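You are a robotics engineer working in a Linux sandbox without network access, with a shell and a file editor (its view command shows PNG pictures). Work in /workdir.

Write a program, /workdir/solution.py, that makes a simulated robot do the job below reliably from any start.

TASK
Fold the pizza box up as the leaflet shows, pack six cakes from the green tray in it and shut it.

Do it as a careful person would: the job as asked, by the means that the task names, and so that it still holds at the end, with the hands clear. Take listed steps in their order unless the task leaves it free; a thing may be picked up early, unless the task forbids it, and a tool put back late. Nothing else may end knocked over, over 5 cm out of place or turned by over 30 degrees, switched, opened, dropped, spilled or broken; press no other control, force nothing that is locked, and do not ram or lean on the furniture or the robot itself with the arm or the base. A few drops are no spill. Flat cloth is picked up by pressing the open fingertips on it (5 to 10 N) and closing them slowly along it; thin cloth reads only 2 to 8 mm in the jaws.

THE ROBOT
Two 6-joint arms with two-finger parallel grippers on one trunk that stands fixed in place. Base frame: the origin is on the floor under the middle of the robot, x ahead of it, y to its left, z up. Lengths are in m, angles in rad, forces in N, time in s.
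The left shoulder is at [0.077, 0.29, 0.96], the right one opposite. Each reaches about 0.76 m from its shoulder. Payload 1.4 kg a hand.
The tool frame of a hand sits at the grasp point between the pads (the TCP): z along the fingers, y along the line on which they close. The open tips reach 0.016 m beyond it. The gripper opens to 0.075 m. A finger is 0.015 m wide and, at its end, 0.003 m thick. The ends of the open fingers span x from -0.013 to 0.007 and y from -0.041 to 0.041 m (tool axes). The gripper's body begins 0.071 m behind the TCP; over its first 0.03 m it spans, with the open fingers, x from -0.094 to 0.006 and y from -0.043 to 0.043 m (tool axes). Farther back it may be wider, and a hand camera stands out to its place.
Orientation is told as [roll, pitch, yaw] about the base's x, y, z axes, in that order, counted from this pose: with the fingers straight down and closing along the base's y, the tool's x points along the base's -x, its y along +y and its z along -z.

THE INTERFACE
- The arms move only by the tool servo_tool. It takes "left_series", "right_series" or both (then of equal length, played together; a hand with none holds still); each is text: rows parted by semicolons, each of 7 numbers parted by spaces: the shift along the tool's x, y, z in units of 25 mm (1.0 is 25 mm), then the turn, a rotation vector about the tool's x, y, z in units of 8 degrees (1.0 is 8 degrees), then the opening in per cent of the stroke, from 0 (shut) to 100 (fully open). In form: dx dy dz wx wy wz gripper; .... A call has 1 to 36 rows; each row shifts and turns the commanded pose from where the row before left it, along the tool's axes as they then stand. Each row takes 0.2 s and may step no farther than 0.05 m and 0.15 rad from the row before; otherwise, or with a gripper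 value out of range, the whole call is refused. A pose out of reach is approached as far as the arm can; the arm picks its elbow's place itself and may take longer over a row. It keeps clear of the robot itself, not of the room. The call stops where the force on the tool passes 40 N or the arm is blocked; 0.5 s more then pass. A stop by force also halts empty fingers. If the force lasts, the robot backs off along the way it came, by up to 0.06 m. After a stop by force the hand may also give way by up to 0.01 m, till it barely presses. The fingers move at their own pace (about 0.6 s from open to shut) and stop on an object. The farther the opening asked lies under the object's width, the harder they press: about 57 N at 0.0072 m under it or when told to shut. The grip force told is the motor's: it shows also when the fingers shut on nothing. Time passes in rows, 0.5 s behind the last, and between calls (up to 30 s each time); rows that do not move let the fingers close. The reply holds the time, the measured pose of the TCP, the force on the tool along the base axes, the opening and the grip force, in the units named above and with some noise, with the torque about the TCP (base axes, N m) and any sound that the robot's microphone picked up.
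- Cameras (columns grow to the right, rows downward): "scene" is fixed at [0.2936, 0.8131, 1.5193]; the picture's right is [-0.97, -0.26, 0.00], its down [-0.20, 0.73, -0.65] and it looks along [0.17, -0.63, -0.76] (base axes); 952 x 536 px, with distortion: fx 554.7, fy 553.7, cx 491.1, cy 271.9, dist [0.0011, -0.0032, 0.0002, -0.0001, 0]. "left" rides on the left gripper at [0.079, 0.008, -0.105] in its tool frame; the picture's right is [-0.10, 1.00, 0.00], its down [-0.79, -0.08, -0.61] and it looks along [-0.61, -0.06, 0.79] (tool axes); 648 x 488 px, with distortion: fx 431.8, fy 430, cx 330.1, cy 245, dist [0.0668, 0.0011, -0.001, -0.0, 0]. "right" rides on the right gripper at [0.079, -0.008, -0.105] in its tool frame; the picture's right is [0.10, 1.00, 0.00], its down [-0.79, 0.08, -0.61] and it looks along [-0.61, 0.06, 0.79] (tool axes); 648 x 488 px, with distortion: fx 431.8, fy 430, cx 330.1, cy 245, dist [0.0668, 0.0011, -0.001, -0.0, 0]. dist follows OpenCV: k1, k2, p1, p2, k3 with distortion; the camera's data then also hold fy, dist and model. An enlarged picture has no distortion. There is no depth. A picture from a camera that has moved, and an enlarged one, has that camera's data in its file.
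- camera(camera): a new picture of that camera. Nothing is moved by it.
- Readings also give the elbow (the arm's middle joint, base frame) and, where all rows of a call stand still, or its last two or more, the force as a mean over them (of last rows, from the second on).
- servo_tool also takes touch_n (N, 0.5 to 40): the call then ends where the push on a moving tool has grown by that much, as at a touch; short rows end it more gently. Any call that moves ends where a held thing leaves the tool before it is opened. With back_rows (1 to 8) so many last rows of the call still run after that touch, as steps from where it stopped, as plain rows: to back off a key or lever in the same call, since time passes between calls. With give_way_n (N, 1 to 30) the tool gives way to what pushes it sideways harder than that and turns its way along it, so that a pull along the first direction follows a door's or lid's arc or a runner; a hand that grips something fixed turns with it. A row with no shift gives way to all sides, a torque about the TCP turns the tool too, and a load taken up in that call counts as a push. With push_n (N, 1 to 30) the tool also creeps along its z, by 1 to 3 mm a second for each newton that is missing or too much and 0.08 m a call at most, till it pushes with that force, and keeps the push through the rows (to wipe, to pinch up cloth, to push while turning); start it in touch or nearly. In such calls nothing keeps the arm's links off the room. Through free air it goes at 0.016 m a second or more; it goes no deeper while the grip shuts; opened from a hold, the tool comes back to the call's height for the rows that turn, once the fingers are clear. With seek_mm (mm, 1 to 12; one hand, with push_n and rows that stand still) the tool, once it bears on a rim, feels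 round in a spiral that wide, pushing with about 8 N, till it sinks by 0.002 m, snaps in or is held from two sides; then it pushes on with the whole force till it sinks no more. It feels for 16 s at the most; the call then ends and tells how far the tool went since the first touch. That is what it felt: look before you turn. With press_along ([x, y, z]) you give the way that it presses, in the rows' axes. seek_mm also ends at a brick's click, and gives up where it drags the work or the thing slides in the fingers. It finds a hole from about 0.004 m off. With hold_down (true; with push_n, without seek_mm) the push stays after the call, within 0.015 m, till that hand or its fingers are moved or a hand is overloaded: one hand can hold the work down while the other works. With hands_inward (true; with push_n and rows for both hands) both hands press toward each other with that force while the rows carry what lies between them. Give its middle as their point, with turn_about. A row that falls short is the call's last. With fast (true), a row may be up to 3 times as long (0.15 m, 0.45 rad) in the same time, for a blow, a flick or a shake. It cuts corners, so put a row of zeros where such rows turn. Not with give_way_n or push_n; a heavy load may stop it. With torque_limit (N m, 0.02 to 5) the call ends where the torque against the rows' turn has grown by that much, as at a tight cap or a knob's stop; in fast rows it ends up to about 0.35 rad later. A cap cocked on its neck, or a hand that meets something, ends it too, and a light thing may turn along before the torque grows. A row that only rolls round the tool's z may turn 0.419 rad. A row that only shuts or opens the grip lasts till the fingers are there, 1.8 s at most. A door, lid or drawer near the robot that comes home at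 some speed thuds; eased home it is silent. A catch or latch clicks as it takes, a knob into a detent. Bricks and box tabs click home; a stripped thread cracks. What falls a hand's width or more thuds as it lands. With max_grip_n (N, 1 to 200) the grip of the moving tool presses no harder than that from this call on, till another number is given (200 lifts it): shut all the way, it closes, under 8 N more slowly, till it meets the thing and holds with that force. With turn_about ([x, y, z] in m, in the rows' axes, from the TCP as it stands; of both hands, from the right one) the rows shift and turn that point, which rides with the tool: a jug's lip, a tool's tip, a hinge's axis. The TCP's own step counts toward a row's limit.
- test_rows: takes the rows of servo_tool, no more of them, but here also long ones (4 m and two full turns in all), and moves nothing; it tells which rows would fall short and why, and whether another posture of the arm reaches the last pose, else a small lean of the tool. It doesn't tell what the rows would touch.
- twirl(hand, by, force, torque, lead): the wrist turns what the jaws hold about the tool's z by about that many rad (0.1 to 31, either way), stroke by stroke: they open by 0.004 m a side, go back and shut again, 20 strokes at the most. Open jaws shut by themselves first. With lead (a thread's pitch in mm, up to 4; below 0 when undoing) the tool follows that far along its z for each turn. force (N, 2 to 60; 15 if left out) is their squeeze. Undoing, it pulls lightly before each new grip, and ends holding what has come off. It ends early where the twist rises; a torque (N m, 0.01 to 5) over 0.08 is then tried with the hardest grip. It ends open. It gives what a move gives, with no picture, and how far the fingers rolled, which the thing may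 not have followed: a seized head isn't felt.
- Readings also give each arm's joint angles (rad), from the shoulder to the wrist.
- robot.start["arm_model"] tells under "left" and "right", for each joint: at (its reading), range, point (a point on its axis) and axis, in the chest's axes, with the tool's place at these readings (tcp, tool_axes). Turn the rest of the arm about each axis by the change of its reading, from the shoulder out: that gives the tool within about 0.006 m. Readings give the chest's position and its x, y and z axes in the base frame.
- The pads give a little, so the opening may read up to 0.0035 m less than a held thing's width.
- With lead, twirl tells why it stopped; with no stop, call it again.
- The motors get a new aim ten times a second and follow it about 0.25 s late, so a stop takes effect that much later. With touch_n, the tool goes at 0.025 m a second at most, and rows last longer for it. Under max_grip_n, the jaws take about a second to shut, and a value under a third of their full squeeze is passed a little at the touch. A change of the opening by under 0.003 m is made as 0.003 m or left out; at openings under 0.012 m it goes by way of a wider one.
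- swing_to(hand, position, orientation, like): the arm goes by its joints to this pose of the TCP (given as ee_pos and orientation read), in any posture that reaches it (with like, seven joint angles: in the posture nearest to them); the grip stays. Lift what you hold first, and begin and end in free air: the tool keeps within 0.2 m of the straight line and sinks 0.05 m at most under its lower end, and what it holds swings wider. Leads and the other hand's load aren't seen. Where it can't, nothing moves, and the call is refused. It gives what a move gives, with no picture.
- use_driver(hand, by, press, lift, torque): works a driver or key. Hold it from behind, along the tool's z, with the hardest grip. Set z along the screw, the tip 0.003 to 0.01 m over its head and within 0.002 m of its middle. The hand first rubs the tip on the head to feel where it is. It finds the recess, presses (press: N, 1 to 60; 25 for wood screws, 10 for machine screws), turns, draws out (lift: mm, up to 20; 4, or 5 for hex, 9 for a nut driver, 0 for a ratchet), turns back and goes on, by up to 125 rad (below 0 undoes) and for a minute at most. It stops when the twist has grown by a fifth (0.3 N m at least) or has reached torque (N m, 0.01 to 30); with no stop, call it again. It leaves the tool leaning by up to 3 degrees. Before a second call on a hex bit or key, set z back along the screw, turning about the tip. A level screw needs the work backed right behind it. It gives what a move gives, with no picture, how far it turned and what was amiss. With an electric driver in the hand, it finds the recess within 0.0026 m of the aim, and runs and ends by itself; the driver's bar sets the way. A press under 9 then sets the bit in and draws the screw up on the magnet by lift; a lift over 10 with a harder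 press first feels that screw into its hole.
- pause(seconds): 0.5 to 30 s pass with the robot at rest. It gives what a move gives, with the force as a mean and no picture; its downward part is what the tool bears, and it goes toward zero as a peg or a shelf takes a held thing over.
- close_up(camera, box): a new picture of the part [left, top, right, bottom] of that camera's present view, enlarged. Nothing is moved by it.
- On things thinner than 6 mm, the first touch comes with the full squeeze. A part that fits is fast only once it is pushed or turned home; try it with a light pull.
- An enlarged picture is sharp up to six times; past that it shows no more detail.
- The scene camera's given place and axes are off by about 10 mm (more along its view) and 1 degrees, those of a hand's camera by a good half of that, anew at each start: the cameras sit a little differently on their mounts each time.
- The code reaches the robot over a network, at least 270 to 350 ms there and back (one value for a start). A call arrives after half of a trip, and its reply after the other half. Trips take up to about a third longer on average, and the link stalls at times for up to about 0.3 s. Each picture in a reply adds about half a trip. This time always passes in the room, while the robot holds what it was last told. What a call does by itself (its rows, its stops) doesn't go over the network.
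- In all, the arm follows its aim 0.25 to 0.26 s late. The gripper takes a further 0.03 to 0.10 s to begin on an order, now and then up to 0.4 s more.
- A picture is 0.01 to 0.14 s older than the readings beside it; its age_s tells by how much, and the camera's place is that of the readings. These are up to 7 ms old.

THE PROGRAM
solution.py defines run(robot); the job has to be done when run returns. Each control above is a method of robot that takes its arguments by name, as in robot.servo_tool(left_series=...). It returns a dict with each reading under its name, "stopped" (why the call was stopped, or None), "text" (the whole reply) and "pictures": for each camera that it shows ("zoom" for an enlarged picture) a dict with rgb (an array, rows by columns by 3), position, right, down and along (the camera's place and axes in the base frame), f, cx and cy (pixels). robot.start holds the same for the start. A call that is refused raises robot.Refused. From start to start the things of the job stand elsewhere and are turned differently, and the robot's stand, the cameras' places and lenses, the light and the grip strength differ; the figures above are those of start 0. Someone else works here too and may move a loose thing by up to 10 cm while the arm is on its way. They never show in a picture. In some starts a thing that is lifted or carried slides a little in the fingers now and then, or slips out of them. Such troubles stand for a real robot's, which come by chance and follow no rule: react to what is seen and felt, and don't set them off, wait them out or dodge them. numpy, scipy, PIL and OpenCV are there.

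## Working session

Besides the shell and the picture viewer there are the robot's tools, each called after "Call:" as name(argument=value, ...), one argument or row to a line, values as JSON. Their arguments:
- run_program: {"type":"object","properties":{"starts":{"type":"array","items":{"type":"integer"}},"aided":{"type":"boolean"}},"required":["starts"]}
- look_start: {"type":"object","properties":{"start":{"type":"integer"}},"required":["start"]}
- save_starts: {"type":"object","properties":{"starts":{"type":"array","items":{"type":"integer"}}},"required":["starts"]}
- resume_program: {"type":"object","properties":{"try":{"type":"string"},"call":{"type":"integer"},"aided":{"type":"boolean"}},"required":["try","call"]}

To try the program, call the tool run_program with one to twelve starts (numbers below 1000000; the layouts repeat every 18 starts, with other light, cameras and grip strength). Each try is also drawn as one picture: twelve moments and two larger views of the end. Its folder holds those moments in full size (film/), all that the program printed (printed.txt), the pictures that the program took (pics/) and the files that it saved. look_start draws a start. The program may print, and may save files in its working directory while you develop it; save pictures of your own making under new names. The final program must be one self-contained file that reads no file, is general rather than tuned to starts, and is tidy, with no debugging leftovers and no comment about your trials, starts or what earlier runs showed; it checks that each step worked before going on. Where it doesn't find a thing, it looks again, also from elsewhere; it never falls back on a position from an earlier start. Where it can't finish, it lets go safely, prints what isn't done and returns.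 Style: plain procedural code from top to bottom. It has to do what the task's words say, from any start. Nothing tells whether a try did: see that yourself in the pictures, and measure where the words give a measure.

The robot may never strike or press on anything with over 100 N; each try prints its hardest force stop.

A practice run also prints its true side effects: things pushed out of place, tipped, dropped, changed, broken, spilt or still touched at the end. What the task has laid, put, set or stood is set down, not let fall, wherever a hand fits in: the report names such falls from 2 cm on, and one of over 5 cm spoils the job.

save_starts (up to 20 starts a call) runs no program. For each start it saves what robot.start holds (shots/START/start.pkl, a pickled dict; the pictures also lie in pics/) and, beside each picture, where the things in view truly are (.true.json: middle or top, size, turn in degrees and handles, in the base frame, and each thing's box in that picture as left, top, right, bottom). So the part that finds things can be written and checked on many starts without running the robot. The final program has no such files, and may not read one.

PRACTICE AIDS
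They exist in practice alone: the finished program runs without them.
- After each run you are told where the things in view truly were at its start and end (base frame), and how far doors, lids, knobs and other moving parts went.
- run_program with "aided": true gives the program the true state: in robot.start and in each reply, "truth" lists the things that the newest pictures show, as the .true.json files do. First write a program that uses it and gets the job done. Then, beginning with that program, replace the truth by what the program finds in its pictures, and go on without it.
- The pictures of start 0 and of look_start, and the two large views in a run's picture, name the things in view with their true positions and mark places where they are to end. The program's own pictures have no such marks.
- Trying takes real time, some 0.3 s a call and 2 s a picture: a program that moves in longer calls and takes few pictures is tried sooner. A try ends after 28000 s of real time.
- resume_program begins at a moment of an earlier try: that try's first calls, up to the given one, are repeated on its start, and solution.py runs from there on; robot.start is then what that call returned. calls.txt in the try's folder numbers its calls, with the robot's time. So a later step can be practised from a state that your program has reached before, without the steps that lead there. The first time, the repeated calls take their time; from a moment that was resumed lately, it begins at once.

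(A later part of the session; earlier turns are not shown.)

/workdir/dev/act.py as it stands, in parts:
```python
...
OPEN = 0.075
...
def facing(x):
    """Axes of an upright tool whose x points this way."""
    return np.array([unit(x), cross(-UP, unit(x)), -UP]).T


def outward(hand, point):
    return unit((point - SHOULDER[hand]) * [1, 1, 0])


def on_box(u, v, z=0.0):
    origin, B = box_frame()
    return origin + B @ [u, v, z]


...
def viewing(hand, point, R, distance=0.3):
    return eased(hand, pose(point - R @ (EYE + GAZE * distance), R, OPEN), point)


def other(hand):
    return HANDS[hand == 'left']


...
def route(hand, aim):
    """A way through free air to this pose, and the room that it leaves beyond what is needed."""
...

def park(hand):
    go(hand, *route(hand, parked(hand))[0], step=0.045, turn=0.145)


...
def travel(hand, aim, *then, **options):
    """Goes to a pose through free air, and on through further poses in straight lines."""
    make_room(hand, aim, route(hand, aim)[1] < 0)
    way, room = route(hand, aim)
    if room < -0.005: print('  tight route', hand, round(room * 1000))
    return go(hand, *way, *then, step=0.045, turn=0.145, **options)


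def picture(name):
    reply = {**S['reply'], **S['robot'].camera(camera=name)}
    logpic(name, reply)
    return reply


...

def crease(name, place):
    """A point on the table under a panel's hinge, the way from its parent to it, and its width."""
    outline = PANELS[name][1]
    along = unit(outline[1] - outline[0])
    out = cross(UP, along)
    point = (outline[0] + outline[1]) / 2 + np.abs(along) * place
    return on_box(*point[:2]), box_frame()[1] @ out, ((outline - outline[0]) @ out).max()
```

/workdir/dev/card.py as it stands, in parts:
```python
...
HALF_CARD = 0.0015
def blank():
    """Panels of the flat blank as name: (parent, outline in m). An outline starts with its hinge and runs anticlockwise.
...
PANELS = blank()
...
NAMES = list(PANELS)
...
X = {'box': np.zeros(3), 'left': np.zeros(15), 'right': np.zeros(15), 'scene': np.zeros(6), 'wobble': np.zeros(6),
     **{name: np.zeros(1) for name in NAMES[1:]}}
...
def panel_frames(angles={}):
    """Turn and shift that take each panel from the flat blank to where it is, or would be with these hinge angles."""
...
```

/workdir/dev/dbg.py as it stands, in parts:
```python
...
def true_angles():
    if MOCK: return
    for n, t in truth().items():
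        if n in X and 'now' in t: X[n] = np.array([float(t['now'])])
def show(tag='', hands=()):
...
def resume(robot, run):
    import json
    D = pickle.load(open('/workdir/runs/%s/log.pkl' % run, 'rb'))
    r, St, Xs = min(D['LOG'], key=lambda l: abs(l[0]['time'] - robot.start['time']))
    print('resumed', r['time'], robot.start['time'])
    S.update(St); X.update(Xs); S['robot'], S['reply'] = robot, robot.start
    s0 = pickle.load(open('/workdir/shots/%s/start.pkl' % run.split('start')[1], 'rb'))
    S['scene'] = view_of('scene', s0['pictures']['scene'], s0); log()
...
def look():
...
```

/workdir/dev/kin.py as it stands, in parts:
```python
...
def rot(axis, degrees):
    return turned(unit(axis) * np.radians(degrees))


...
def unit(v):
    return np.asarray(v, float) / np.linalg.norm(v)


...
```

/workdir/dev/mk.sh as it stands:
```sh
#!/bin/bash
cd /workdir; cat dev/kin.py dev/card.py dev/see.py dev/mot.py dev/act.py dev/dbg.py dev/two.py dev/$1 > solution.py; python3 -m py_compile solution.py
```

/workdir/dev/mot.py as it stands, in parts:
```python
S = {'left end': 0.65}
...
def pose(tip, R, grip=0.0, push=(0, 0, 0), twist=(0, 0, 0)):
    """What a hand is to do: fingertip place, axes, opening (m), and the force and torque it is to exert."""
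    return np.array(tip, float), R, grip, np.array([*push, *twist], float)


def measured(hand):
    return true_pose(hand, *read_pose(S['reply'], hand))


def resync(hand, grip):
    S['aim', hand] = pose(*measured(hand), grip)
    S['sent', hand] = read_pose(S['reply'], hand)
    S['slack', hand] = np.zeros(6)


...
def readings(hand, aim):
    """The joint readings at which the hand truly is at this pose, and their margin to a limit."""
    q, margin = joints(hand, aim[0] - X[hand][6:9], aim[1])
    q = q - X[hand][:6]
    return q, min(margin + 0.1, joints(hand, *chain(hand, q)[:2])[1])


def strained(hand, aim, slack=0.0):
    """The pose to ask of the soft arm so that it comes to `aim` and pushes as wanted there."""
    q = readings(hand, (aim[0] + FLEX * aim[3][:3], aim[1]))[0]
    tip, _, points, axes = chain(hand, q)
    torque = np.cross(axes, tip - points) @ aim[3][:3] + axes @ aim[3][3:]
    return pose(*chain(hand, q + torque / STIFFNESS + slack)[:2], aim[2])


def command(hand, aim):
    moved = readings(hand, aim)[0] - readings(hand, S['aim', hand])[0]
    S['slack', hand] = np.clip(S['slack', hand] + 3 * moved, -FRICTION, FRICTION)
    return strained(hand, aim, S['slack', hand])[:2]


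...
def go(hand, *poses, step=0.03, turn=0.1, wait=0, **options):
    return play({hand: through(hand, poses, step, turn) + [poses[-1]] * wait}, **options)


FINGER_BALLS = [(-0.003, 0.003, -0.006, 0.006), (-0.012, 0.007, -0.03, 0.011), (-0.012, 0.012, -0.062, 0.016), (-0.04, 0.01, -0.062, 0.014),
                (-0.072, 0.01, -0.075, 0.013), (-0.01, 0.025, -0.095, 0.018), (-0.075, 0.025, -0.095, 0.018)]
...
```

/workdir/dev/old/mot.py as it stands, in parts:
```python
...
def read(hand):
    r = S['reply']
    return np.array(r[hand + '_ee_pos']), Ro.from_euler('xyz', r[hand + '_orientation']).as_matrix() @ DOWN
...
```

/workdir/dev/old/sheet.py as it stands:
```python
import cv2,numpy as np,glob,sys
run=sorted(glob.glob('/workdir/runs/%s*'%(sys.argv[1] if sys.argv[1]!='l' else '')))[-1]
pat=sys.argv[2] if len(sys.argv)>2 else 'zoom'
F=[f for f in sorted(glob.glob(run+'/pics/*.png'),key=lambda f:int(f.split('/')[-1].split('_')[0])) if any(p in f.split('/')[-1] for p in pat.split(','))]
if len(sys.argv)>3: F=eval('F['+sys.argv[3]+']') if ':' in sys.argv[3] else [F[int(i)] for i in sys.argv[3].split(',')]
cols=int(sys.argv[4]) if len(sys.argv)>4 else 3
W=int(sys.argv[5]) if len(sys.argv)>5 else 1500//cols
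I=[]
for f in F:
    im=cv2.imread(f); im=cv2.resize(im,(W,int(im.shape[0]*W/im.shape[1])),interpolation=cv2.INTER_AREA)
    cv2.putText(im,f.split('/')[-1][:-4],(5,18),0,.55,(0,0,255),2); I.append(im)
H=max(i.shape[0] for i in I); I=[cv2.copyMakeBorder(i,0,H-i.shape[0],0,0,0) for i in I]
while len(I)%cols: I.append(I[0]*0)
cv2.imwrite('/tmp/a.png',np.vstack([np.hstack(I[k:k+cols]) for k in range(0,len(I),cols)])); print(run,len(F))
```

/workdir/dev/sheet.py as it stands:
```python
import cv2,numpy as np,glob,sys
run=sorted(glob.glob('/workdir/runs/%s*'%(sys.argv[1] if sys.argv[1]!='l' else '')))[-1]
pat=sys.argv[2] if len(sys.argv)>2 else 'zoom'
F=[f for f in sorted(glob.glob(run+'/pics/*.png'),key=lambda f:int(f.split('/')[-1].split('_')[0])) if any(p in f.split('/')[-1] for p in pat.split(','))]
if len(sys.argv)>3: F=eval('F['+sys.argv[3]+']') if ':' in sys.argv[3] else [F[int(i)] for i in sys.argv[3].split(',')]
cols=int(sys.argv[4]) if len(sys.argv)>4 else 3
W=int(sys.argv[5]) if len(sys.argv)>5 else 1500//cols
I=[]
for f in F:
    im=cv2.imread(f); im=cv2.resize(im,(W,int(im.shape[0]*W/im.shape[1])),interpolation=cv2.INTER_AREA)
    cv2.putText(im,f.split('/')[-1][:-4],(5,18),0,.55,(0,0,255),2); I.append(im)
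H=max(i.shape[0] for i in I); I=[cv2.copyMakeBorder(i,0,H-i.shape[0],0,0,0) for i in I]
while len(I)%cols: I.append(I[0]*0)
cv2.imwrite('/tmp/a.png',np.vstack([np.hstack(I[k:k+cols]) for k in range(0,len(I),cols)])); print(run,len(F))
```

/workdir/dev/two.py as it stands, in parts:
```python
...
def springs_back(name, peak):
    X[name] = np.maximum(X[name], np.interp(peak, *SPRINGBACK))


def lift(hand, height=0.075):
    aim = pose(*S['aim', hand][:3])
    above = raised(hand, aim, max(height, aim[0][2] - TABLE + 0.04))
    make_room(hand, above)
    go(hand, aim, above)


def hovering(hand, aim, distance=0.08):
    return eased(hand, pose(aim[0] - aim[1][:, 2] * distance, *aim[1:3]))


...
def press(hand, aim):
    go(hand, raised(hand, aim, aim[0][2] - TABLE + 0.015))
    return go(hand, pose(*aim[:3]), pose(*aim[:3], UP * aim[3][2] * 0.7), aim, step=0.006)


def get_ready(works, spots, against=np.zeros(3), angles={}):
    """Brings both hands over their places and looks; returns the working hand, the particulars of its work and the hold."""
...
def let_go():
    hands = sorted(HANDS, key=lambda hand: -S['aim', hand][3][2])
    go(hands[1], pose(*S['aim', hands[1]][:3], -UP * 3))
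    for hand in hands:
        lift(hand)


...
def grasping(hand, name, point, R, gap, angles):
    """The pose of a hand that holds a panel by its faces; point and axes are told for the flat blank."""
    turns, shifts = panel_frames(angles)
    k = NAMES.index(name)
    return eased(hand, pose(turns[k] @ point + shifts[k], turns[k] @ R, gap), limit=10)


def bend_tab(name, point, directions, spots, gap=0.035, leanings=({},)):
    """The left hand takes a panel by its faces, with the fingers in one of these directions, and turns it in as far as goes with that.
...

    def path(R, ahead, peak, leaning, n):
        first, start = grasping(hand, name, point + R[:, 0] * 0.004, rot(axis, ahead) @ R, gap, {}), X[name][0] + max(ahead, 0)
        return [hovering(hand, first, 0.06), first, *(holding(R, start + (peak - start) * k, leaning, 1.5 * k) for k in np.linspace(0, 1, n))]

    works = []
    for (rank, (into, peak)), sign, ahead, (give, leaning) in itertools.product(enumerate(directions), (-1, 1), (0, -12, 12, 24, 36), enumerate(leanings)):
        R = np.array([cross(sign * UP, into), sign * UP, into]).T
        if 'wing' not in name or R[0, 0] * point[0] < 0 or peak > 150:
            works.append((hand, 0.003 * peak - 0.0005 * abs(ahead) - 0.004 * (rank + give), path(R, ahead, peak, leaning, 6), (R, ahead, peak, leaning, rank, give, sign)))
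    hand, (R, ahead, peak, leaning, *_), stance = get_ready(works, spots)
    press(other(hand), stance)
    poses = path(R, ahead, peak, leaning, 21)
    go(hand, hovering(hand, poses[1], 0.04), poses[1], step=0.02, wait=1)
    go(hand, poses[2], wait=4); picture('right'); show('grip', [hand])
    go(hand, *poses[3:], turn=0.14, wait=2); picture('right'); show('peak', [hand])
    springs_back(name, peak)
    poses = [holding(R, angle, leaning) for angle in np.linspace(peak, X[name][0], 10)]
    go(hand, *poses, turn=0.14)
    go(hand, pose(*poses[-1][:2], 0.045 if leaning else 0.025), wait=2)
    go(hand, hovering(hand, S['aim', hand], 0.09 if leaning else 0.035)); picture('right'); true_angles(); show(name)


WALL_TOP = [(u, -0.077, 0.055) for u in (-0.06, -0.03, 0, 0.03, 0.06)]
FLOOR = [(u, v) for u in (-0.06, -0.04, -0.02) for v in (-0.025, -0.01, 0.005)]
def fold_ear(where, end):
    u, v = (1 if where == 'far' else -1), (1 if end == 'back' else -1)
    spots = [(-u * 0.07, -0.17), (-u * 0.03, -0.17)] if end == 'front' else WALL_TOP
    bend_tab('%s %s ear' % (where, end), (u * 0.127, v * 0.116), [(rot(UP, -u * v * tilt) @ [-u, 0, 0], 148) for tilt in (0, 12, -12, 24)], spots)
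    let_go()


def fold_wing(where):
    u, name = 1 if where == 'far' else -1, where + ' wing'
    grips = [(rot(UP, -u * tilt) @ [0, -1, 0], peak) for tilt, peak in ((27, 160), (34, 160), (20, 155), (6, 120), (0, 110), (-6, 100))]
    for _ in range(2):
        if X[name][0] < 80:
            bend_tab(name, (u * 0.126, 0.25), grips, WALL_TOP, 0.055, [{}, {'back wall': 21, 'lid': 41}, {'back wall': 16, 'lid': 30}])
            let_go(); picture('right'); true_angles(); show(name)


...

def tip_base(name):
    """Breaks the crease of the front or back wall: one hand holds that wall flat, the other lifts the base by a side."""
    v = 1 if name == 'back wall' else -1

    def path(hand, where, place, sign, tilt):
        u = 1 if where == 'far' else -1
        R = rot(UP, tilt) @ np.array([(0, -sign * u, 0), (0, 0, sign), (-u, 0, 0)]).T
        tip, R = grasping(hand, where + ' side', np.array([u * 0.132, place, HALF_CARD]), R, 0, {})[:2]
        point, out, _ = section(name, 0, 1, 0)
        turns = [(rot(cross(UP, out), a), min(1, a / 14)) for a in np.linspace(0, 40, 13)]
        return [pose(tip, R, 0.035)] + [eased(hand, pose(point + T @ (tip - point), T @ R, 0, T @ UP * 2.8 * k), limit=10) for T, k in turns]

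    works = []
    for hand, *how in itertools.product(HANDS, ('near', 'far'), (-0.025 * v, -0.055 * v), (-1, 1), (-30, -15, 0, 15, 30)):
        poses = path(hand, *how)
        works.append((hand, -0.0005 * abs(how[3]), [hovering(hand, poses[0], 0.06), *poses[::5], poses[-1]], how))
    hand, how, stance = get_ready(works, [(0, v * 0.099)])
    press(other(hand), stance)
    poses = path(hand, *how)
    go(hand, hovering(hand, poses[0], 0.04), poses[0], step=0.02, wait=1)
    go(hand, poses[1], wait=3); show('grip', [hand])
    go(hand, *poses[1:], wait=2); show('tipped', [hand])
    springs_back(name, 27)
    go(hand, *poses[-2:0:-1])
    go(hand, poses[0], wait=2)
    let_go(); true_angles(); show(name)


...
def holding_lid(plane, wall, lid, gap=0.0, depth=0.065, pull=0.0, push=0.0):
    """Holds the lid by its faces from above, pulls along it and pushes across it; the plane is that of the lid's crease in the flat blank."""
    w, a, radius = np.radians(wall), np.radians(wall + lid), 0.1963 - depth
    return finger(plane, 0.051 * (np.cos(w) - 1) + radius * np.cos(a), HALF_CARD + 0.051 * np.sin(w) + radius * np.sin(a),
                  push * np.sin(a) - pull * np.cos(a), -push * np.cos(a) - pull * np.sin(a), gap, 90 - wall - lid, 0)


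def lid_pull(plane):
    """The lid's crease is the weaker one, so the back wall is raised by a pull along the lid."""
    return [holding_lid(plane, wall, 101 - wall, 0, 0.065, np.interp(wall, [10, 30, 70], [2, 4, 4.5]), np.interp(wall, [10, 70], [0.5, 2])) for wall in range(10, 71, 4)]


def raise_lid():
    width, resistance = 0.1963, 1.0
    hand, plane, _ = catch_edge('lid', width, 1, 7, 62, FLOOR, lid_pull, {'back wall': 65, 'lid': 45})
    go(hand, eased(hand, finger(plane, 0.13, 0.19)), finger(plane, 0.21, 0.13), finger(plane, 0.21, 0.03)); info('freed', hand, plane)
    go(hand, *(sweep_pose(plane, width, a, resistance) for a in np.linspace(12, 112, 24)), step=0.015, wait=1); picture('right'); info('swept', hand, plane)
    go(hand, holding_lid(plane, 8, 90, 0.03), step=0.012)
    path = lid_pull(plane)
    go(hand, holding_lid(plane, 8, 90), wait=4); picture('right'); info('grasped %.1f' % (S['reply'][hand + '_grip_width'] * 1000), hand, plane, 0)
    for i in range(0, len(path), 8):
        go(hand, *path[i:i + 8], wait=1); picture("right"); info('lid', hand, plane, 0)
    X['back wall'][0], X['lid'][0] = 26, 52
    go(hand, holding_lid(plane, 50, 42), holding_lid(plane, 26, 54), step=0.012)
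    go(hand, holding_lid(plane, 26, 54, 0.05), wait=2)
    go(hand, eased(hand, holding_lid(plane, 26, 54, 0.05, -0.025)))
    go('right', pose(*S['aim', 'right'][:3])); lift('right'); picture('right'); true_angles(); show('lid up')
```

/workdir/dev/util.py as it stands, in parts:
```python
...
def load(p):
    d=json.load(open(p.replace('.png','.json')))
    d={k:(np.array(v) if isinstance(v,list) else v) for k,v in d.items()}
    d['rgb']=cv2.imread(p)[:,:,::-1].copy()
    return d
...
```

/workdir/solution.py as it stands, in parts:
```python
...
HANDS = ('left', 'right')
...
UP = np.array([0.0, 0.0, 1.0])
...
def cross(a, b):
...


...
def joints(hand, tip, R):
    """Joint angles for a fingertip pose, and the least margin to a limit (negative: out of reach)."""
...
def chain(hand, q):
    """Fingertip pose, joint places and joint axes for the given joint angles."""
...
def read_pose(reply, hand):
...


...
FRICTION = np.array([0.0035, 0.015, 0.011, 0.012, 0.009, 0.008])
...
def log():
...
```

Call:
resume_program(
  try="059_start3",
  call=251,
  aided=true,
)

```text
start 3: the program ran to its end; ended at 876 s after 134 calls; force stops 0; side effects: none; picture: runs/062_start3/film.png
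truly, at the start (base frame, m): pizza box middle [0.435, 0.186, 0.741], turned 6.0 degrees; cake middle [0.452, -0.251, 0.758], turned -1.0 degrees; pizza box inside top [0.435, 0.188, 0.743], turned 6.0 degrees; cake middle [0.454, -0.173, 0.758], turned -1.0 degrees; cake middle [0.376, -0.093, 0.758], turned -1.0 degrees; cake middle [0.374, -0.171, 0.758], turned -1.0 degrees; cake middle [0.372, -0.249, 0.758], turned -1.0 degrees; cake middle [0.456, -0.095, 0.758], turned -1.0 degrees; green tray middle [0.414, -0.172, 0.747], turned -1.0 degrees; pizza box left front ear middle [0.32, 0.066, 0.741], turned to -0.0 degrees (shut 90.0, open 0.0); pizza box left side middle [0.308, 0.173, 0.741], turned to 0.0 degrees (shut 90.0, open 0.0); pizza box front wall middle [0.446, 0.08, 0.741], turned to -0.0 degrees (shut 90.0, open 0.0); pizza box wall top middle [0.449, 0.051, 0.741], turned to -0.0 degrees (shut 90.0, open 0.0); pizza box left back ear middle [0.297, 0.279, 0.741], turned to 0.0 degrees (shut 90.0, open 0.0); pizza box inner wall middle [0.452, 0.023, 0.741], turned to -0.0 degrees (shut 90.0, open 0.0); pizza box back wall middle [0.424, 0.293, 0.741], turned to -0.0 degrees (shut 90.0, open 0.0)
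truly, at the end (base frame, m): pizza box middle [0.435, 0.108, 0.741], turned -3.0 degrees; cake middle [0.452, -0.251, 0.758], turned -1.0 degrees; pizza box inside top [0.435, 0.109, 0.743], turned -3.0 degrees; cake middle [0.454, -0.173, 0.758], turned -1.0 degrees; cake middle [0.376, -0.093, 0.758], turned -1.0 degrees; cake middle [0.374, -0.171, 0.758], turned -1.0 degrees; cake middle [0.372, -0.249, 0.758], turned -1.0 degrees; cake middle [0.456, -0.095, 0.758], turned -1.0 degrees; pizza box wall top middle [0.43, 0.029, 0.793], turned to 89.7 degrees (shut 90.0, open 0.0); pizza box left front ear middle [0.358, 0.033, 0.767], turned to 89.6 degrees (shut 90.0, open 0.0); pizza box inner wall middle [0.431, 0.033, 0.767], turned to 89.5 degrees (shut 90.0, open 0.0); pizza box front wall middle [0.43, 0.026, 0.767], turned to 89.4 degrees (shut 90.0, open 0.0); pizza box left side middle [0.333, 0.113, 0.767], turned to 89.3 degrees (shut 90.0, open 0.0); pizza box lid flap middle [0.449, 0.367, 0.869], turned to -2.1 degrees (shut 90.0, open 0.0); pizza box left back ear middle [0.366, 0.195, 0.767], turned to 78.7 degrees (shut 90.0, open 0.0); pizza box left lid wing middle [0.344, 0.29, 0.819], turned to 77.5 degrees (shut 90.0, open 0.0)
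truly, parts that move: pizza box left front ear turns from 90 (shut) to 0 (open) degrees: -0 at the start, -0 to 90.9 on the way, 89.6 at the end; pizza box left side turns from 90 (shut) to 0 (open) degrees: 0 at the start, 0 to 89.3 on the way, 89.3 at the end; pizza box front wall turns from 90 (shut) to 0 (open) degrees: -0 at the start, -0 to 90.5 on the way, 89.4 at the end; pizza box wall top turns from 90 (shut) to 0 (open) degrees: -0 at the start, -0 to 89.8 on the way, 89.7 at the end; pizza box left back ear turns from 90 (shut) to 0 (open) degrees: 0 at the start, 0 to 81.1 on the way, 78.7 at the end; pizza box inner wall turns from 90 (shut) to 0 (open) degrees: -0 at the start, -0 to 96.3 on the way, 89.5 at the end; pizza box back wall turns from 90 (shut) to 0 (open) degrees: -0 at the start, -1.2 to 26.3 on the way, 18.4 at the end; pizza box lid turns from 90 (shut) to 0 (open) degrees: 0.9 at the start, -0.1 to 103.2 on the way, 31.8 at the end
resumed 611.3 611.3
look [-5.7 -7.  -0.5] [0.68 0.21] t=611 box 426,112,3/0 NFE=90 NS=89 WT=86 IW=93 FW=89 NBE=78 FBE=77
plan left [-0.045, -1.0, 0.0, 1.0] m0.21 | hold [-60 -10] lean33 m0.32 apart71 card15 F-18
look [-4.9 -5.8 -0.1] [0.92 0.2 ] t=621 FS=89
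table [208   0] F[0 9] t=630 box 426,113,3/0 
edge [196   0] F[6 4] t=633 
carried [ 93 172] F[3 2] t=638 box 426,112,3/0 LF=3 L=62
freed [215  29] F[0 2] t=641 LF=1 L=12
swept [-68 164] F[ 2 -1] t=647 box 426,113,3/0 L=103 BW=11
grasped 2.7 [-16 130] F[-1  1] t=654 L=95 BW=4
lid [-33 151] F[ 4 -8] t=657 box 426,113,3/2 L=83 BW=19
lid [-49 163] F[ 7 -8] t=660 box 426,112,3/5 LF=-1 IW=96 L=78 WT=83 NBE=81 BW=26 FBE=81
lid up t=670 box 426,113,3/0 NBE=79 BW=18 L=52 FBE=79
plan left [0.0, 155.0, 2.0, 2.0, -1.0] m0.06 | hold [-60 -77] lean0 m0.40 apart138 card21 F-18
look [-2.9 -5.6 -1.1] [0.35 0.31] t=682 FFE=90
grip t=694 WT=86 IW=94 | [-132  168  115] d[ -2  -1 -12] r[1 0 0] F[1 0 0] g3
peak t=700 box 426,114,3/0 NW=146 WT=87 IW=92 L=22 LF=-16 | [-78 205  98] d[ -9   4 -11] r[ 3  0 -4] F[1 1 0] g6
near wing t=707 box 434,106,-3/0 NW=78 LF=-2
near wing t=712 box 434,107,-3/0 
plan left [0.0, 155.0, 2.0, 0.0, 1.0] m0.22 | hold [-60 -77] lean0 m0.40 apart97 card22 F-18
look [-4.  -4.6 -0.2] [0.54 0.45] t=728 
grip t=741 WT=89 IW=90 L=32 | [-106  150  126] d[ -3   2 -11] r[ 1  0 -1] F[-1  0  0] g0
peak t=747  | [-74 162 127] d[ 1  2 -6] r[ 1  0 -1] F[-2  0  0] g0
near wing t=754 
near wing t=759 
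plan left [12.0, 110.0, 4.0, 0.0, -1.0] m0.05 | hold [-60 -77] lean0 m0.40 apart160 card21 F-18
look [-4.9 -5.1  0.1] [0.1  0.49] t=768 
grip t=778  | [122 161 127] d[ 1 -3 -3] r[ 1 -1 -1] F[-5  0 -1] g37
peak t=784  | [ 88 147 130] d[-1 -1 -6] r[ 1 -1 -1] F[3 0 1] g0
far wing t=790 box 435,107,-3/0 
far wing t=796 
plan left [0.0, 110.0, 4.0, 0.0, -1.0] m0.06 | hold [-60 -77] lean0 m0.40 apart161 card21 F-18
look [-2.3 -5.3 -0.2] [0.03 0.62] t=802 
grip t=815  | [ 81 165 103] d[-41  -4 -25] r[ 1  1 -1] F[3 0 0] g0
peak t=821  | [ 88 147 130] d[-1 -1 -6] r[ 1  0 -1] F[ 3 -1  1] g0
far wing t=828 
far wing t=834 
plan left [0.0, 125.0, 1.0, 2.0, -1.0] m0.36 | hold [-60 -77] lean0 m0.40 apart74 card21 F-18
look [-3.6 -5.6  0.3] [0.29 0.25] t=842 
grip t=855  | [ -4 188 170] d[-1 -1 -8] r[ 1  0 -1] F[0 0 1] g0
peak t=861 L=26 | [ -3 249  91] d[ 1  0 -4] r[ 1 -1 -1] F[-1  0  0] g0
lid flap t=868 L=32
flap t=873 box 435,108,-3/0 
look [-4.3 -5.7  0. ] [0.28 0.5 ] t=873
```

```bash
cd /workdir && cat > /tmp/sag.py <<'E'
import sys,pickle,glob
exec(open('/workdir/solution.py').read())
rows=[]
for f in sorted(glob.glob('/workdir/runs/0[3-6]*/log.pkl')):
    D=pickle.load(open(f,'rb'))['LOG']
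    for (r0,S0,_),(r,St,Xs) in zip(D,D[1:]):
        for h in HANDS:
            if ('sent',h) not in St or ('slack',h) not in St or r.get('stopped') or r.get('text','').count('reach'): continue
            a=St['aim',h]
            if a[3].any() or a[0][2]<0.8 or np.linalg.norm(a[0]-S0['aim',h][0])<0.02: continue
            qs,m=joints(h,*St['sent',h]); qm=joints(h,*read_pose(r,h))[0]
            if m<0.05: continue
            tip,R,P,A=chain(h,qs)
            ms=[((P[1]+P[2])/2,1.0,1),((P[2]+P[3])/2,0.8,2),(P[4],0.5,3),(tip+R@[-0.03,0,-0.11],0.8,5)]
            g=[sum(cross(p-P[j],-UP*9.8*w)@A[j] for p,w,k in ms if k>=j) for j in range(6)]
            rows.append((qm-qs,St['slack',h]/FRICTION,g,h=='left'))
E_,Sl,G,L=map(np.array,zip(*rows)); print(len(E_))
for j in range(6):
    A=np.c_[Sl[:,j],G[:,j],np.ones(len(G))]
    s=least_squares(lambda x:A@x-E_[:,j],np.zeros(3),loss='soft_l1',f_scale=0.004); res=A@s.x-E_[:,j]
    print(j,'slack,grav,const',np.round(s.x,4),'g mean/std',G[:,j].mean().round(2),G[:,j].std().round(2),'res',np.round(np.percentile(res,[5,25,75,95]),4))
E
python3 /tmp/sag.py
```

```text
369
0 slack,grav,const [-0.0033  0.     -0.0029] g mean/std 0.0 0.0 res [-0.0089 -0.0038  0.005   0.0117]
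1 slack,grav,const [-0.0159  0.0014 -0.0133] g mean/std 7.97 2.16 res [-0.0106 -0.0047  0.0056  0.0266]
2 slack,grav,const [-0.009   0.0003  0.0044] g mean/std 4.17 0.44 res [-0.0396 -0.0107  0.008   0.018 ]
3 slack,grav,const [-0.0093  0.0098 -0.0071] g mean/std 0.21 0.37 res [-0.0174 -0.0085  0.0181  0.0424]
4 slack,grav,const [-0.0086 -0.005   0.0026] g mean/std 0.05 0.16 res [-0.0218 -0.0077  0.0052  0.0219]
5 slack,grav,const [-0.0053 -0.0335 -0.0002] g mean/std 0.0 0.03 res [-0.0081 -0.0032  0.0029  0.014 ]
```

```bash
cd /workdir && python3 - <<'E'
s=open('dev/mot.py').read()
s=s.replace("    S['slack', hand] = np.zeros(6)\n","    S['slack', hand] = S['trim', hand] = np.zeros(6)\n")
s=s.replace("return strained(hand, aim, S['slack', hand])[:2]","return strained(hand, aim, S['slack', hand] + S['trim', hand])[:2]")
s=s.replace('''FINGER_BALLS =''','''def settle(hand, *poses, **options):
    """Goes through these poses in free air and makes up for what the soft arm then lies off the last."""
    go(hand, *poses, wait=2, **options)
    S['aim', hand] = pose(*measured(hand), poses[-1][2])
    S['trim', hand] = np.clip(S['trim', hand] + readings(hand, poses[-1])[0] - readings(hand, S['aim', hand])[0], -0.05, 0.05)
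    return go(hand, poses[-1], wait=1)


FINGER_BALLS =''')
open('dev/mot.py','w').write(s)
s=open('dev/act.py').read()
s=s.replace("    way, room = route(hand, aim)\n","    way, room = route(hand, aim)\n    S['trim', hand] = np.zeros(6)\n")
s=s.replace("def park(hand):\n","def park(hand):\n    S['trim', hand] = np.zeros(6)\n")
s=s.replace('''def crease(name, place):''','''def overview(hand, point, back, distance=0.36):
    out = outward(hand, point)
    travel(hand, viewing(hand, point, rot(cross(out, UP), back) @ facing(-out), distance), wait=1)
    return picture(hand)


def crease(name, place):''')
open('dev/act.py','w').write(s)
s=open('dev/dbg.py').read()
s=s.replace("S.update(St); X.update(Xs); S['robot'], S['reply'] = robot, robot.start","S.update({('trim', h): np.zeros(6) for h in HANDS}); S.update(St); X.update(Xs); S['robot'], S['reply'] = robot, robot.start")
s+='''def inspect(tag=''):
    for h, p, back in (('right', on_box(0, 0.08, 0.05), 20), ('left', on_box(0, 0.15, 0.07), 5)):
        overview(h, p, back); true_angles(); show(tag + ' ' + h)
'''
open('dev/dbg.py','w').write(s)

s=open('dev/two.py').read()
s=s.replace("    go(hand, hovering(hand, poses[1], 0.04), poses[1], step=0.02, wait=1)\n    go(hand, poses[2], wait=4); picture('right'); show('grip', [hand])",
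"    settle(hand, hovering(hand, poses[1], 0.03))\n    go(hand, poses[1], step=0.01, wait=1)\n    go(hand, poses[2], wait=4); show('grip', [hand])")
s=s.replace("go(hand, hovering(hand, S['aim', hand], 0.09 if leaning else 0.035)); picture('right'); true_angles(); show(name)","go(hand, hovering(hand, S['aim', hand], 0.09 if leaning else 0.035))\n    let_go()")
s=s.replace("for tilt in (0, 12, -12, 24)], spots)\n    let_go()","for tilt in (0, 12, -12, 24)], spots)")
a=s.index('def fold_wing('); b=s.index('def tip_base(')
s=s[:a]+'''def pinch_tab(name, corner, down, spots):
    """Folds a tab that is half bent in flat against the panel that bears it, between the fingers of the left hand.
    The fingers point along `down` and meet the tab at `corner`, both told for the flat blank."""
    hand, (parent, outline) = 'left', PANELS[name]
    out, down = cross(UP, unit(outline[1] - outline[0])), np.array(down, float)
    radius = (np.array([*corner, HALF_CARD]) - outline[0]) @ out

    def pinching(sign, tilt, angle, rise=0.0):
        a, skew, tilt = np.radians([angle, np.interp(angle, [110, 165], [30, 8]), tilt])
        height = min(radius - 0.003, HALF_CARD + radius * np.sin(a) - HALF_CARD * np.cos(a))
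        front = np.array([*corner, height]) + out * (radius * (np.cos(a) - 1) + HALF_CARD * np.sin(a)) - down * rise
        across, inboard = out * np.sin(skew) + UP * np.cos(skew), UP * np.sin(skew) - out * np.cos(skew)
        z, x = down * np.cos(tilt) + inboard * np.sin(tilt), sign * (inboard * np.cos(tilt) - down * np.sin(tilt))
        R, gap = np.array([x, cross(z, x), z]).T, (height + np.interp(angle, [85, 110], [0.01, 0])) / np.cos(skew)
        aim = grasping(hand, parent, front - across * gap / 2 - R @ [0.006 if sign > 0 else -0.02, 0, -0.008], R, gap, {})
        return pose(*aim[:3], panel_frames()[0][NAMES.index(parent)] @ out * -np.interp(angle, [70, 120, 135, 165], [0, 2.5, 2.5, 0.5]))

    works = [(hand, -0.001 * abs(how[1] - (0 if how[0] > 0 else 38)), [pinching(*how, 40, 0.06), *(pinching(*how, a) for a in (40, 120, 165))], how)
             for how in [(1, tilt) for tilt in (-12, -6, 0, 12, 24)] + [(-1, tilt) for tilt in (24, 31, 38)]]
    hand, how, stance = get_ready(works, spots)
    press(other(hand), stance)
    settle(hand, pinching(*how, 40, 0.03))
    go(hand, pinching(*how, 40), step=0.01, wait=1); show('beside', [hand])
    for angles in ((70, 85, 100), (110, 120), (130, 140), (150, 165)):
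        go(hand, *(pinching(*how, a) for a in angles), step=0.006, wait=1); picture('right'); show('pinch %d' % angles[-1], [hand])
    springs_back(name, 160)
    tip, R, gap, _ = S['aim', hand]
    go(hand, pose(tip + panel_frames()[0][NAMES.index(parent)][:, 2] * 0.022, R, OPEN), step=0.006, wait=1)
    go(hand, hovering(hand, S['aim', hand], 0.09 if parent == 'lid' else 0.04))
    let_go()


def square_ear(where):
    u = 1 if where == 'far' else -1
    pinch_tab(where + ' back ear', (u * 0.143, 0.113), (-u, 0, 0), WALL_TOP)


def fold_wing(where):
    u, name = 1 if where == 'far' else -1, where + ' wing'
    grips = [(rot(UP, -u * tilt) @ [0, -1, 0], peak) for tilt, peak in ((27, 140), (34, 140), (6, 135), (20, 125), (6, 125), (0, 120), (0, 110), (-6, 100))]
    bend_tab(name, (u * 0.126, 0.25), grips, FLOOR, 0.055, [{}, {'back wall': 24, 'lid': 38}])
    inspect(name)
    pinch_tab(name, (u * 0.1305, 0.258), (0, -1, 0), FLOOR)
    inspect(name)


def fold_lid_flap():
    bend_tab('lid flap', (0, 0.305), [(rot(UP, tilt) @ [0, -1, 0], 125) for tilt in (0, 20, -20, 40, -40)], WALL_TOP, 0.055,
             [{'back wall': 18, 'lid': 34}, {'back wall': 14, 'lid': 26}, {'back wall': 10, 'lid': 20}])
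    inspect('flap')


'''+s[b:]
s=s.replace("if 'wing' not in name or R[0, 0] * point[0] < 0 or peak > 150:","if 'wing' not in name or R[0, 0] * point[0] < 0 or abs(into[0]) > 0.3:")
s=s.replace("holding_lid(plane, wall, 101 - wall, 0, 0.065, np.interp(wall, [10, 30, 70], [2, 4, 4.5]), np.interp(wall, [10, 70], [0.5, 2])) for wall in range(10, 71, 4)]",
"holding_lid(plane, wall, 100 - 0.85 * wall, 0, 0.065, np.interp(wall, [10, 30, 70], [2, 4, 4.5]), np.interp(wall, [10, 70], [0.5, 2])) for wall in range(10, 71, 4)]")
s=s.replace("lift('right'); picture('right'); true_angles(); show('lid up')","lift('right'); inspect('lid up')")
open('dev/two.py','w').write(s)
E
cat > dev/e28.py <<'E'


def run(robot):
    resume(robot, '059_start3'); true_angles(); S['plans'] = True; S['left end'] = 0.186 + 0.49
    look()
    square_ear('near'); inspect(); square_ear('far'); inspect()
    raise_lid()
    fold_wing('near'); fold_wing('far'); fold_lid_flap()
E
sh dev/mk.sh e28.py && time python3 dev/mock.py 3 251 | grep -v '^[-\[]' | uniq
```

```text
resumed 611.3 611.3
plan left [-1.0, 38.0] m0.34 | hold [-60 -77] lean0 m0.33 apart67 card21 F-18
plan left [1.0, 0.0] m0.32 | hold [  0 -77] lean21 m0.50 apart61 card19 F-17
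plan left [-0.015, -1.0, -6.0, 1.0] m0.23 | hold [-20 -10] lean40 m1.09 apart80 card5 F-11
CARD right 5 2 8
CARD right 5 0 3
CARD right 5 0 6
CARD right 5 0 7
CARD right 5 0 23
CARD right 5 0 10
CARD right 5 0 26
CARD right 5 0 7
CARD right 5 0 5
CARD right 5 0 9
CARD right 5 0 3
CARD right 5 0 4
plan left [0.0, 125.0, 3.0, 1.0, -1.0] m0.21 | hold [-60 -25] lean15 m0.30 apart83 card15 F-18
CARD left 5 0 5
CARD left 1 13 22
CARD left 1 6 10
CARD left 6 0 3
plan left [-1.0, 24.0] m0.57 | hold [-60   5] lean15 m0.27 apart89 card22 F-18
CARD left 2 3 5
CARD left -1 6 8
CARD left -1 0 3
CARD left 0 0 4
CARD left 0 3 5
plan left [12.0, 110.0, 6.0, 0.0, -1.0] m0.08 | hold [-60 -25] lean15 m0.30 apart112 card15 F-18
plan left [1.0, -12.0] m0.14 | hold [-60   5] lean21 m0.24 apart110 card21 F-18
plan left [0.0, 125.0, 1.0, 2.0, -1.0] m0.36 | hold [-60 -77] lean0 m0.40 apart74 card21 F-18
CARD left -27 15 22
CARD left -29 2 10
mock: time 1012 calls 153 pics 39
real	0m17.672s
user	0m17.790s
sys	0m0.054s
```

```bash
cd /workdir && sed -i "s/catch_edge('lid', width, 1, 7, 62, FLOOR,/catch_edge('lid', width, 1, 7, 62, [(u, v) for u in (-0.07, -0.055, -0.04) for v in (0.005, 0.02)],/" dev/two.py && sh dev/mk.sh e28.py && time python3 dev/mock.py 3 251 | grep -v '^[-\[]' | uniq | head -8
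```

```text
resumed 611.3 611.3
plan left [-1.0, 38.0] m0.34 | hold [-60 -77] lean0 m0.33 apart67 card21 F-18
plan left [1.0, 0.0] m0.32 | hold [  0 -77] lean21 m0.50 apart61 card19 F-17
plan left [-0.045, -1.0, -24.0, 1.0] m0.61 | hold [-40  20] lean31 m0.53 apart65 card12 F-14
plan left [0.0, 125.0, 3.0, 1.0, -1.0] m0.21 | hold [-60 -25] lean15 m0.30 apart83 card15 F-18
CARD left 5 0 5
CARD left 1 13 22
CARD left 1 6 10
real	0m17.244s
user	0m17.383s
sys	0m0.052s
```

Call:
resume_program(
  try="059_start3",
  call=251,
  aided=true,
)

```text
start 3: the program ran to its end; ended at 1063 s after 220 calls; force stops 0; side effects: none; picture: runs/063_start3/film.png
truly, at the start (base frame, m): pizza box middle [0.435, 0.186, 0.741], turned 6.0 degrees; cake middle [0.452, -0.251, 0.758], turned -1.0 degrees; pizza box inside top [0.435, 0.188, 0.743], turned 6.0 degrees; cake middle [0.454, -0.173, 0.758], turned -1.0 degrees; cake middle [0.376, -0.093, 0.758], turned -1.0 degrees; cake middle [0.374, -0.171, 0.758], turned -1.0 degrees; cake middle [0.372, -0.249, 0.758], turned -1.0 degrees; cake middle [0.456, -0.095, 0.758], turned -1.0 degrees; green tray middle [0.414, -0.172, 0.747], turned -1.0 degrees; pizza box left front ear middle [0.32, 0.066, 0.741], turned to -0.0 degrees (shut 90.0, open 0.0); pizza box left side middle [0.308, 0.173, 0.741], turned to 0.0 degrees (shut 90.0, open 0.0); pizza box front wall middle [0.446, 0.08, 0.741], turned to -0.0 degrees (shut 90.0, open 0.0); pizza box wall top middle [0.449, 0.051, 0.741], turned to -0.0 degrees (shut 90.0, open 0.0); pizza box left back ear middle [0.297, 0.279, 0.741], turned to 0.0 degrees (shut 90.0, open 0.0); pizza box inner wall middle [0.452, 0.023, 0.741], turned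 to -0.0 degrees (shut 90.0, open 0.0); pizza box back wall middle [0.424, 0.293, 0.741], turned to -0.0 degrees (shut 90.0, open 0.0)
truly, at the end (base frame, m): pizza box middle [0.422, 0.126, 0.741], turned 6.0 degrees; cake middle [0.452, -0.251, 0.758], turned -1.0 degrees; pizza box inside top [0.422, 0.127, 0.743], turned 6.0 degrees; cake middle [0.454, -0.173, 0.758], turned -1.0 degrees; cake middle [0.376, -0.093, 0.758], turned -1.0 degrees; cake middle [0.374, -0.171, 0.758], turned -1.0 degrees; cake middle [0.372, -0.249, 0.758], turned -1.0 degrees; cake middle [0.456, -0.095, 0.758], turned -1.0 degrees; pizza box lid flap middle [0.396, 0.357, 0.884], turned to 52.1 degrees (shut 90.0, open 0.0); pizza box left lid wing middle [0.304, 0.285, 0.823], turned to 81.6 degrees (shut 90.0, open 0.0); pizza box lid middle [0.402, 0.308, 0.807], turned to 36.3 degrees (shut 90.0, open 0.0); green tray middle [0.414, -0.172, 0.747], turned -1.0 degrees; pizza box left back ear middle [0.342, 0.194, 0.766], turned to 91.5 degrees (shut 90.0, open 0.0); pizza box right lid wing middle [0.509, 0.31, 0.821], turned to 59.0 degrees (shut 90.0, open 0.0); pizza box back wall middle [0.41, 0.232, 0.746], turned to 10.7 degrees (shut 90.0, open 0.0); pizza box left side middle [0.322, 0.114, 0.767], turned to 91.3 degrees (shut 90.0, open 0.0)
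truly, parts that move: pizza box left front ear turns from 90 (shut) to 0 (open) degrees: -0 at the start, -0 to 90 on the way, 90 at the end; pizza box left side turns from 90 (shut) to 0 (open) degrees: 0 at the start, 0 to 91.5 on the way, 91.3 at the end; pizza box front wall turns from 90 (shut) to 0 (open) degrees: -0 at the start, -0 to 90.5 on the way, 89.4 at the end; pizza box wall top turns from 90 (shut) to 0 (open) degrees: -0 at the start, -0 to 88.5 on the way, 88.5 at the end; pizza box left back ear turns from 90 (shut) to 0 (open) degrees: 0 at the start, 0 to 168.3 on the way, 91.5 at the end; pizza box inner wall turns from 90 (shut) to 0 (open) degrees: -0 at the start, -0 to 92.8 on the way, 90.7 at the end; pizza box back wall turns from 90 (shut) to 0 (open) degrees: -0 at the start, -1.2 to 66.9 on the way, 10.7 at the end; pizza box lid turns from 90 (shut) to 0 (open) degrees: 0.9 at the start, -0.1 to 102.9 on the way, 36.3 at the end
3 163] F[ 5 -3] t=769 L=47 BW=67
lid up right t=782 box 427,115,2/0 L=53
lid up left t=790 BW=27
plan left [36.0, 140.0, 0.0, 1.0, 1.0] m0.18 | hold [-40 -25] lean15 m0.28 apart61 card21 F-18
look [-4.5 -5.  -0.9] [0.43 0.27] t=804 
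grip t=817 L=56 BW=30 | [-117  131  146] d[0 0 1] r[0 1 1] F[-1  0  0] g34
peak t=822 box 428,115,2/0 NW=140 L=31 BW=33 | [-82 167 143] d[-4 -3  8] r[-1  1  1] F[-5  0  0] g3
near wing right t=846 box 428,116,2/0 NW=75 L=39 BW=27
near wing left t=853 
plan left [-1.0, 24.0] m0.57 | hold [-60   5] lean15 m0.32 apart115 card21 F-18
look [-4.2 -5.5 -0.2] [0.46 0.46] t=867 
beside t=878  | [-129  174  120] d[-1 -1 -3] r[0 1 0] F[0 0 1] g36
pinch 100 t=881 NW=94 L=42 | [-97 168 121] d[ 0  0 -6] r[0 1 0] F[-3 -1  1] g41
pinch 120 t=883 box 428,115,2/0 NW=114 L=44 | [-91 164 122] d[-3 -2 -6] r[ 0  1 -1] F[-3  0  0] g34
pinch 140 t=885 box 429,115,1/0 NW=125 LF=3 | [-90 164 122] d[-6 -2 -5] r[-1  2 -1] F[-3  0 -1] g25
pinch 165 t=887 NW=149 L=46 | [-88 169 120] d[-8 -1 -6] r[ 0  3 -1] F[-1  1  0] g14
near wing right t=898 LF=1 NW=82 L=45
near wing left t=906 BW=26
plan left [0.0, 110.0, 6.0, 0.0, -1.0] m0.07 | hold [-60 -25] lean15 m0.50 apart137 card19 F-18
look [-4.7 -4.  -0.2] [0.09 0.64] t=917 
grip t=933 FW=3 L=47 BW=23 | [121 164 126] d[-1 -2 -9] r[0 1 0] F[0 0 1] g3
peak t=938 FW=109 LF=-4 BW=26 | [ 93 145 134] d[ 4  0 -8] r[0 0 1] F[4 0 0] g3
far wing right t=952 box 429,116,1/0 LF=-1 FW=57 L=44 BW=28
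far wing left t=961 
plan left [1.0, -6.0] m0.09 | hold [-60   5] lean15 m0.30 apart121 card21 F-18
look [-4.4 -4.8  0. ] [0.34 0.57] t=970 
beside t=981  | [115 161 121] d[ -5  -1 -17] r[0 2 0] F[-6  0 -2] g38
pinch 100 t=983 box 428,117,2/0 FW=82 L=46 BW=30 | [ 97 155 127] d[  7   0 -14] r[1 0 1] F[4 0 0] g41
pinch 120 t=985 box 425,121,5/0 FW=92 L=48 | [ 87 153 129] d[  6   0 -12] r[1 0 1] F[ 7  1 -1] g34
pinch 140 t=987 box 422,124,6/0 FW=94 | [ 85 156 129] d[  9   1 -11] r[ 1 -1  1] F[ 7  0 -1] g24
pinch 165 t=990 FW=105 L=46 BW=28 | [ 84 165 128] d[ 12   5 -11] r[ 2 -1  1] F[5 1 0] g15
far wing right t=1001 box 422,125,7/0 FW=59
far wing left t=1008 
plan left [0.0, 125.0, 1.0, 2.0, -1.0] m0.35 | hold [-60 -77] lean0 m0.40 apart74 card21 F-18
look [-2.3 -5.1 -0.4] [0.54 0.56] t=1019 
grip t=1034 LF=1 WT=88 IW=91 | [ -3 175 184] d[ 0  1 -5] r[0 0 0] F[-1  0  0] g2
peak t=1040 box 423,124,6/0 LF=123 L=29 | [ -4 251  86] d[ 0  3 -9] r[-1  1  1] F[-2  0  1] g3
flap right t=1056 box 422,126,6/0 LF=52 L=36 BW=11
flap left t=1063
```

```bash
cd /workdir && head -36 runs/063_start3/printed.txt; ls runs/063_start3/pics/*.png | wc -l; python3 dev/sheet.py 063 right,left -30: 6 260
```

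```text
resumed 611.3 611.3
look [-5.7 -7.  -0.5] [0.68 0.21] t=611 box 426,112,3/0 NFE=90 NS=89 WT=86 IW=93 FW=89 NBE=78 FBE=77
plan left [-1.0, 38.0] m0.33 | hold [-60 -77] lean0 m0.40 apart56 card21 F-18
look [-3.6 -6.9 -1. ] [0.36 0.49] t=624 FFE=90
beside t=634  | [-102  105   24] d[0 0 0] r[0 0 0] F[ 1 -1  2] g38
pinch 100 t=637 NBE=103 | [-94  68  26] d[ 1 -5  1] r[-1  0 -1] F[-3  2 -1] g41
pinch 120 t=639 NBE=124 | [-94  58  26] d[-2 -6  1] r[-1  1 -1] F[-2  2 -1] g36
pinch 140 t=641 box 427,112,2/0 NBE=146 NS=91 | [-96  52  27] d[-2 -7  2] r[-1  1 -1] F[-3  0  0] g24
pinch 165 t=643 box 427,111,2/0 NBE=168 | [-100   52   27] d[-2 -3  2] r[-1  1  0] F[-1 -1  1] g10
 right t=657 NBE=92
 left t=665 
plan left [1.0, 0.0] m0.25 | hold [  0 -77] lean33 m0.30 apart72 card17 F-18
look [-1.5 -4.7 -0.2] [0.61 0.21] t=675 FS=89
beside t=686  | [100 101  35] d[ 0  0 -1] r[0 0 0] F[ 1 -2  1] g38
pinch 100 t=688 FBE=109 | [91 61 31] d[-1 -8 -4] r[-1  0  0] F[ 2  0 -1] g42
pinch 120 t=691 FBE=134 | [90 47 32] d[  0 -13  -3] r[-2  0  0] F[3 0 0] g34
pinch 140 t=693 FBE=148 | [92 43 32] d[ -1 -12  -3] r[-2  0  0] F[ 2  0 -1] g26
pinch 165 t=695 FBE=170 | [98 42 32] d[ 0 -8 -3] r[-2  0  0] F[ 4 -1 -1] g10
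 right t=712 box 427,112,2/0 FBE=93
 left t=719 
plan left [-0.045, -1.0, -30.0, 1.0] m0.61 | hold [-40  20] lean31 m0.59 apart61 card9 F-14
look [-8.5 -4.3 -0.7] [0.65 0.71] t=730 
table [208   1] F[-2 12] t=739 box 427,113,2/0 
edge [197   0] F[6 5] t=741 
carried [ 84 170] F[ 2 -1] t=747 LF=3 BW=10 L=54
freed [212  27] F[0 3] t=750 LF=1 BW=0 L=11
swept [-69 164] F[1 0] t=756 BW=10 L=103
grasped 3.5 [-17 129] F[0 1] t=762 box 427,114,2/0 L=94 BW=4
lid [-49 151] F[ 3 -3] t=766 L=71 BW=36
lid [-83 163] F[ 5 -3] t=769 L=47 BW=67
lid up right t=782 box 427,115,2/0 L=53
lid up left t=790 BW=27
plan left [36.0, 140.0, 0.0, 1.0, 1.0] m0.18 | hold [-40 -25] lean15 m0.28 apart61 card21 F-18
look [-4.5 -5.  -0.9] [0.43 0.27] t=804 
grip t=817 L=56 BW=30 | [-117  131  146] d[0 0 1] r[0 1 1] F[-1  0  0] g34
peak t=822 box 428,115,2/0 NW=140 L=31 BW=33 | [-82 167 143] d[-4 -3  8] r[-1  1  1] F[-5  0  0] g3
66
/workdir/runs/063_start3 30
```

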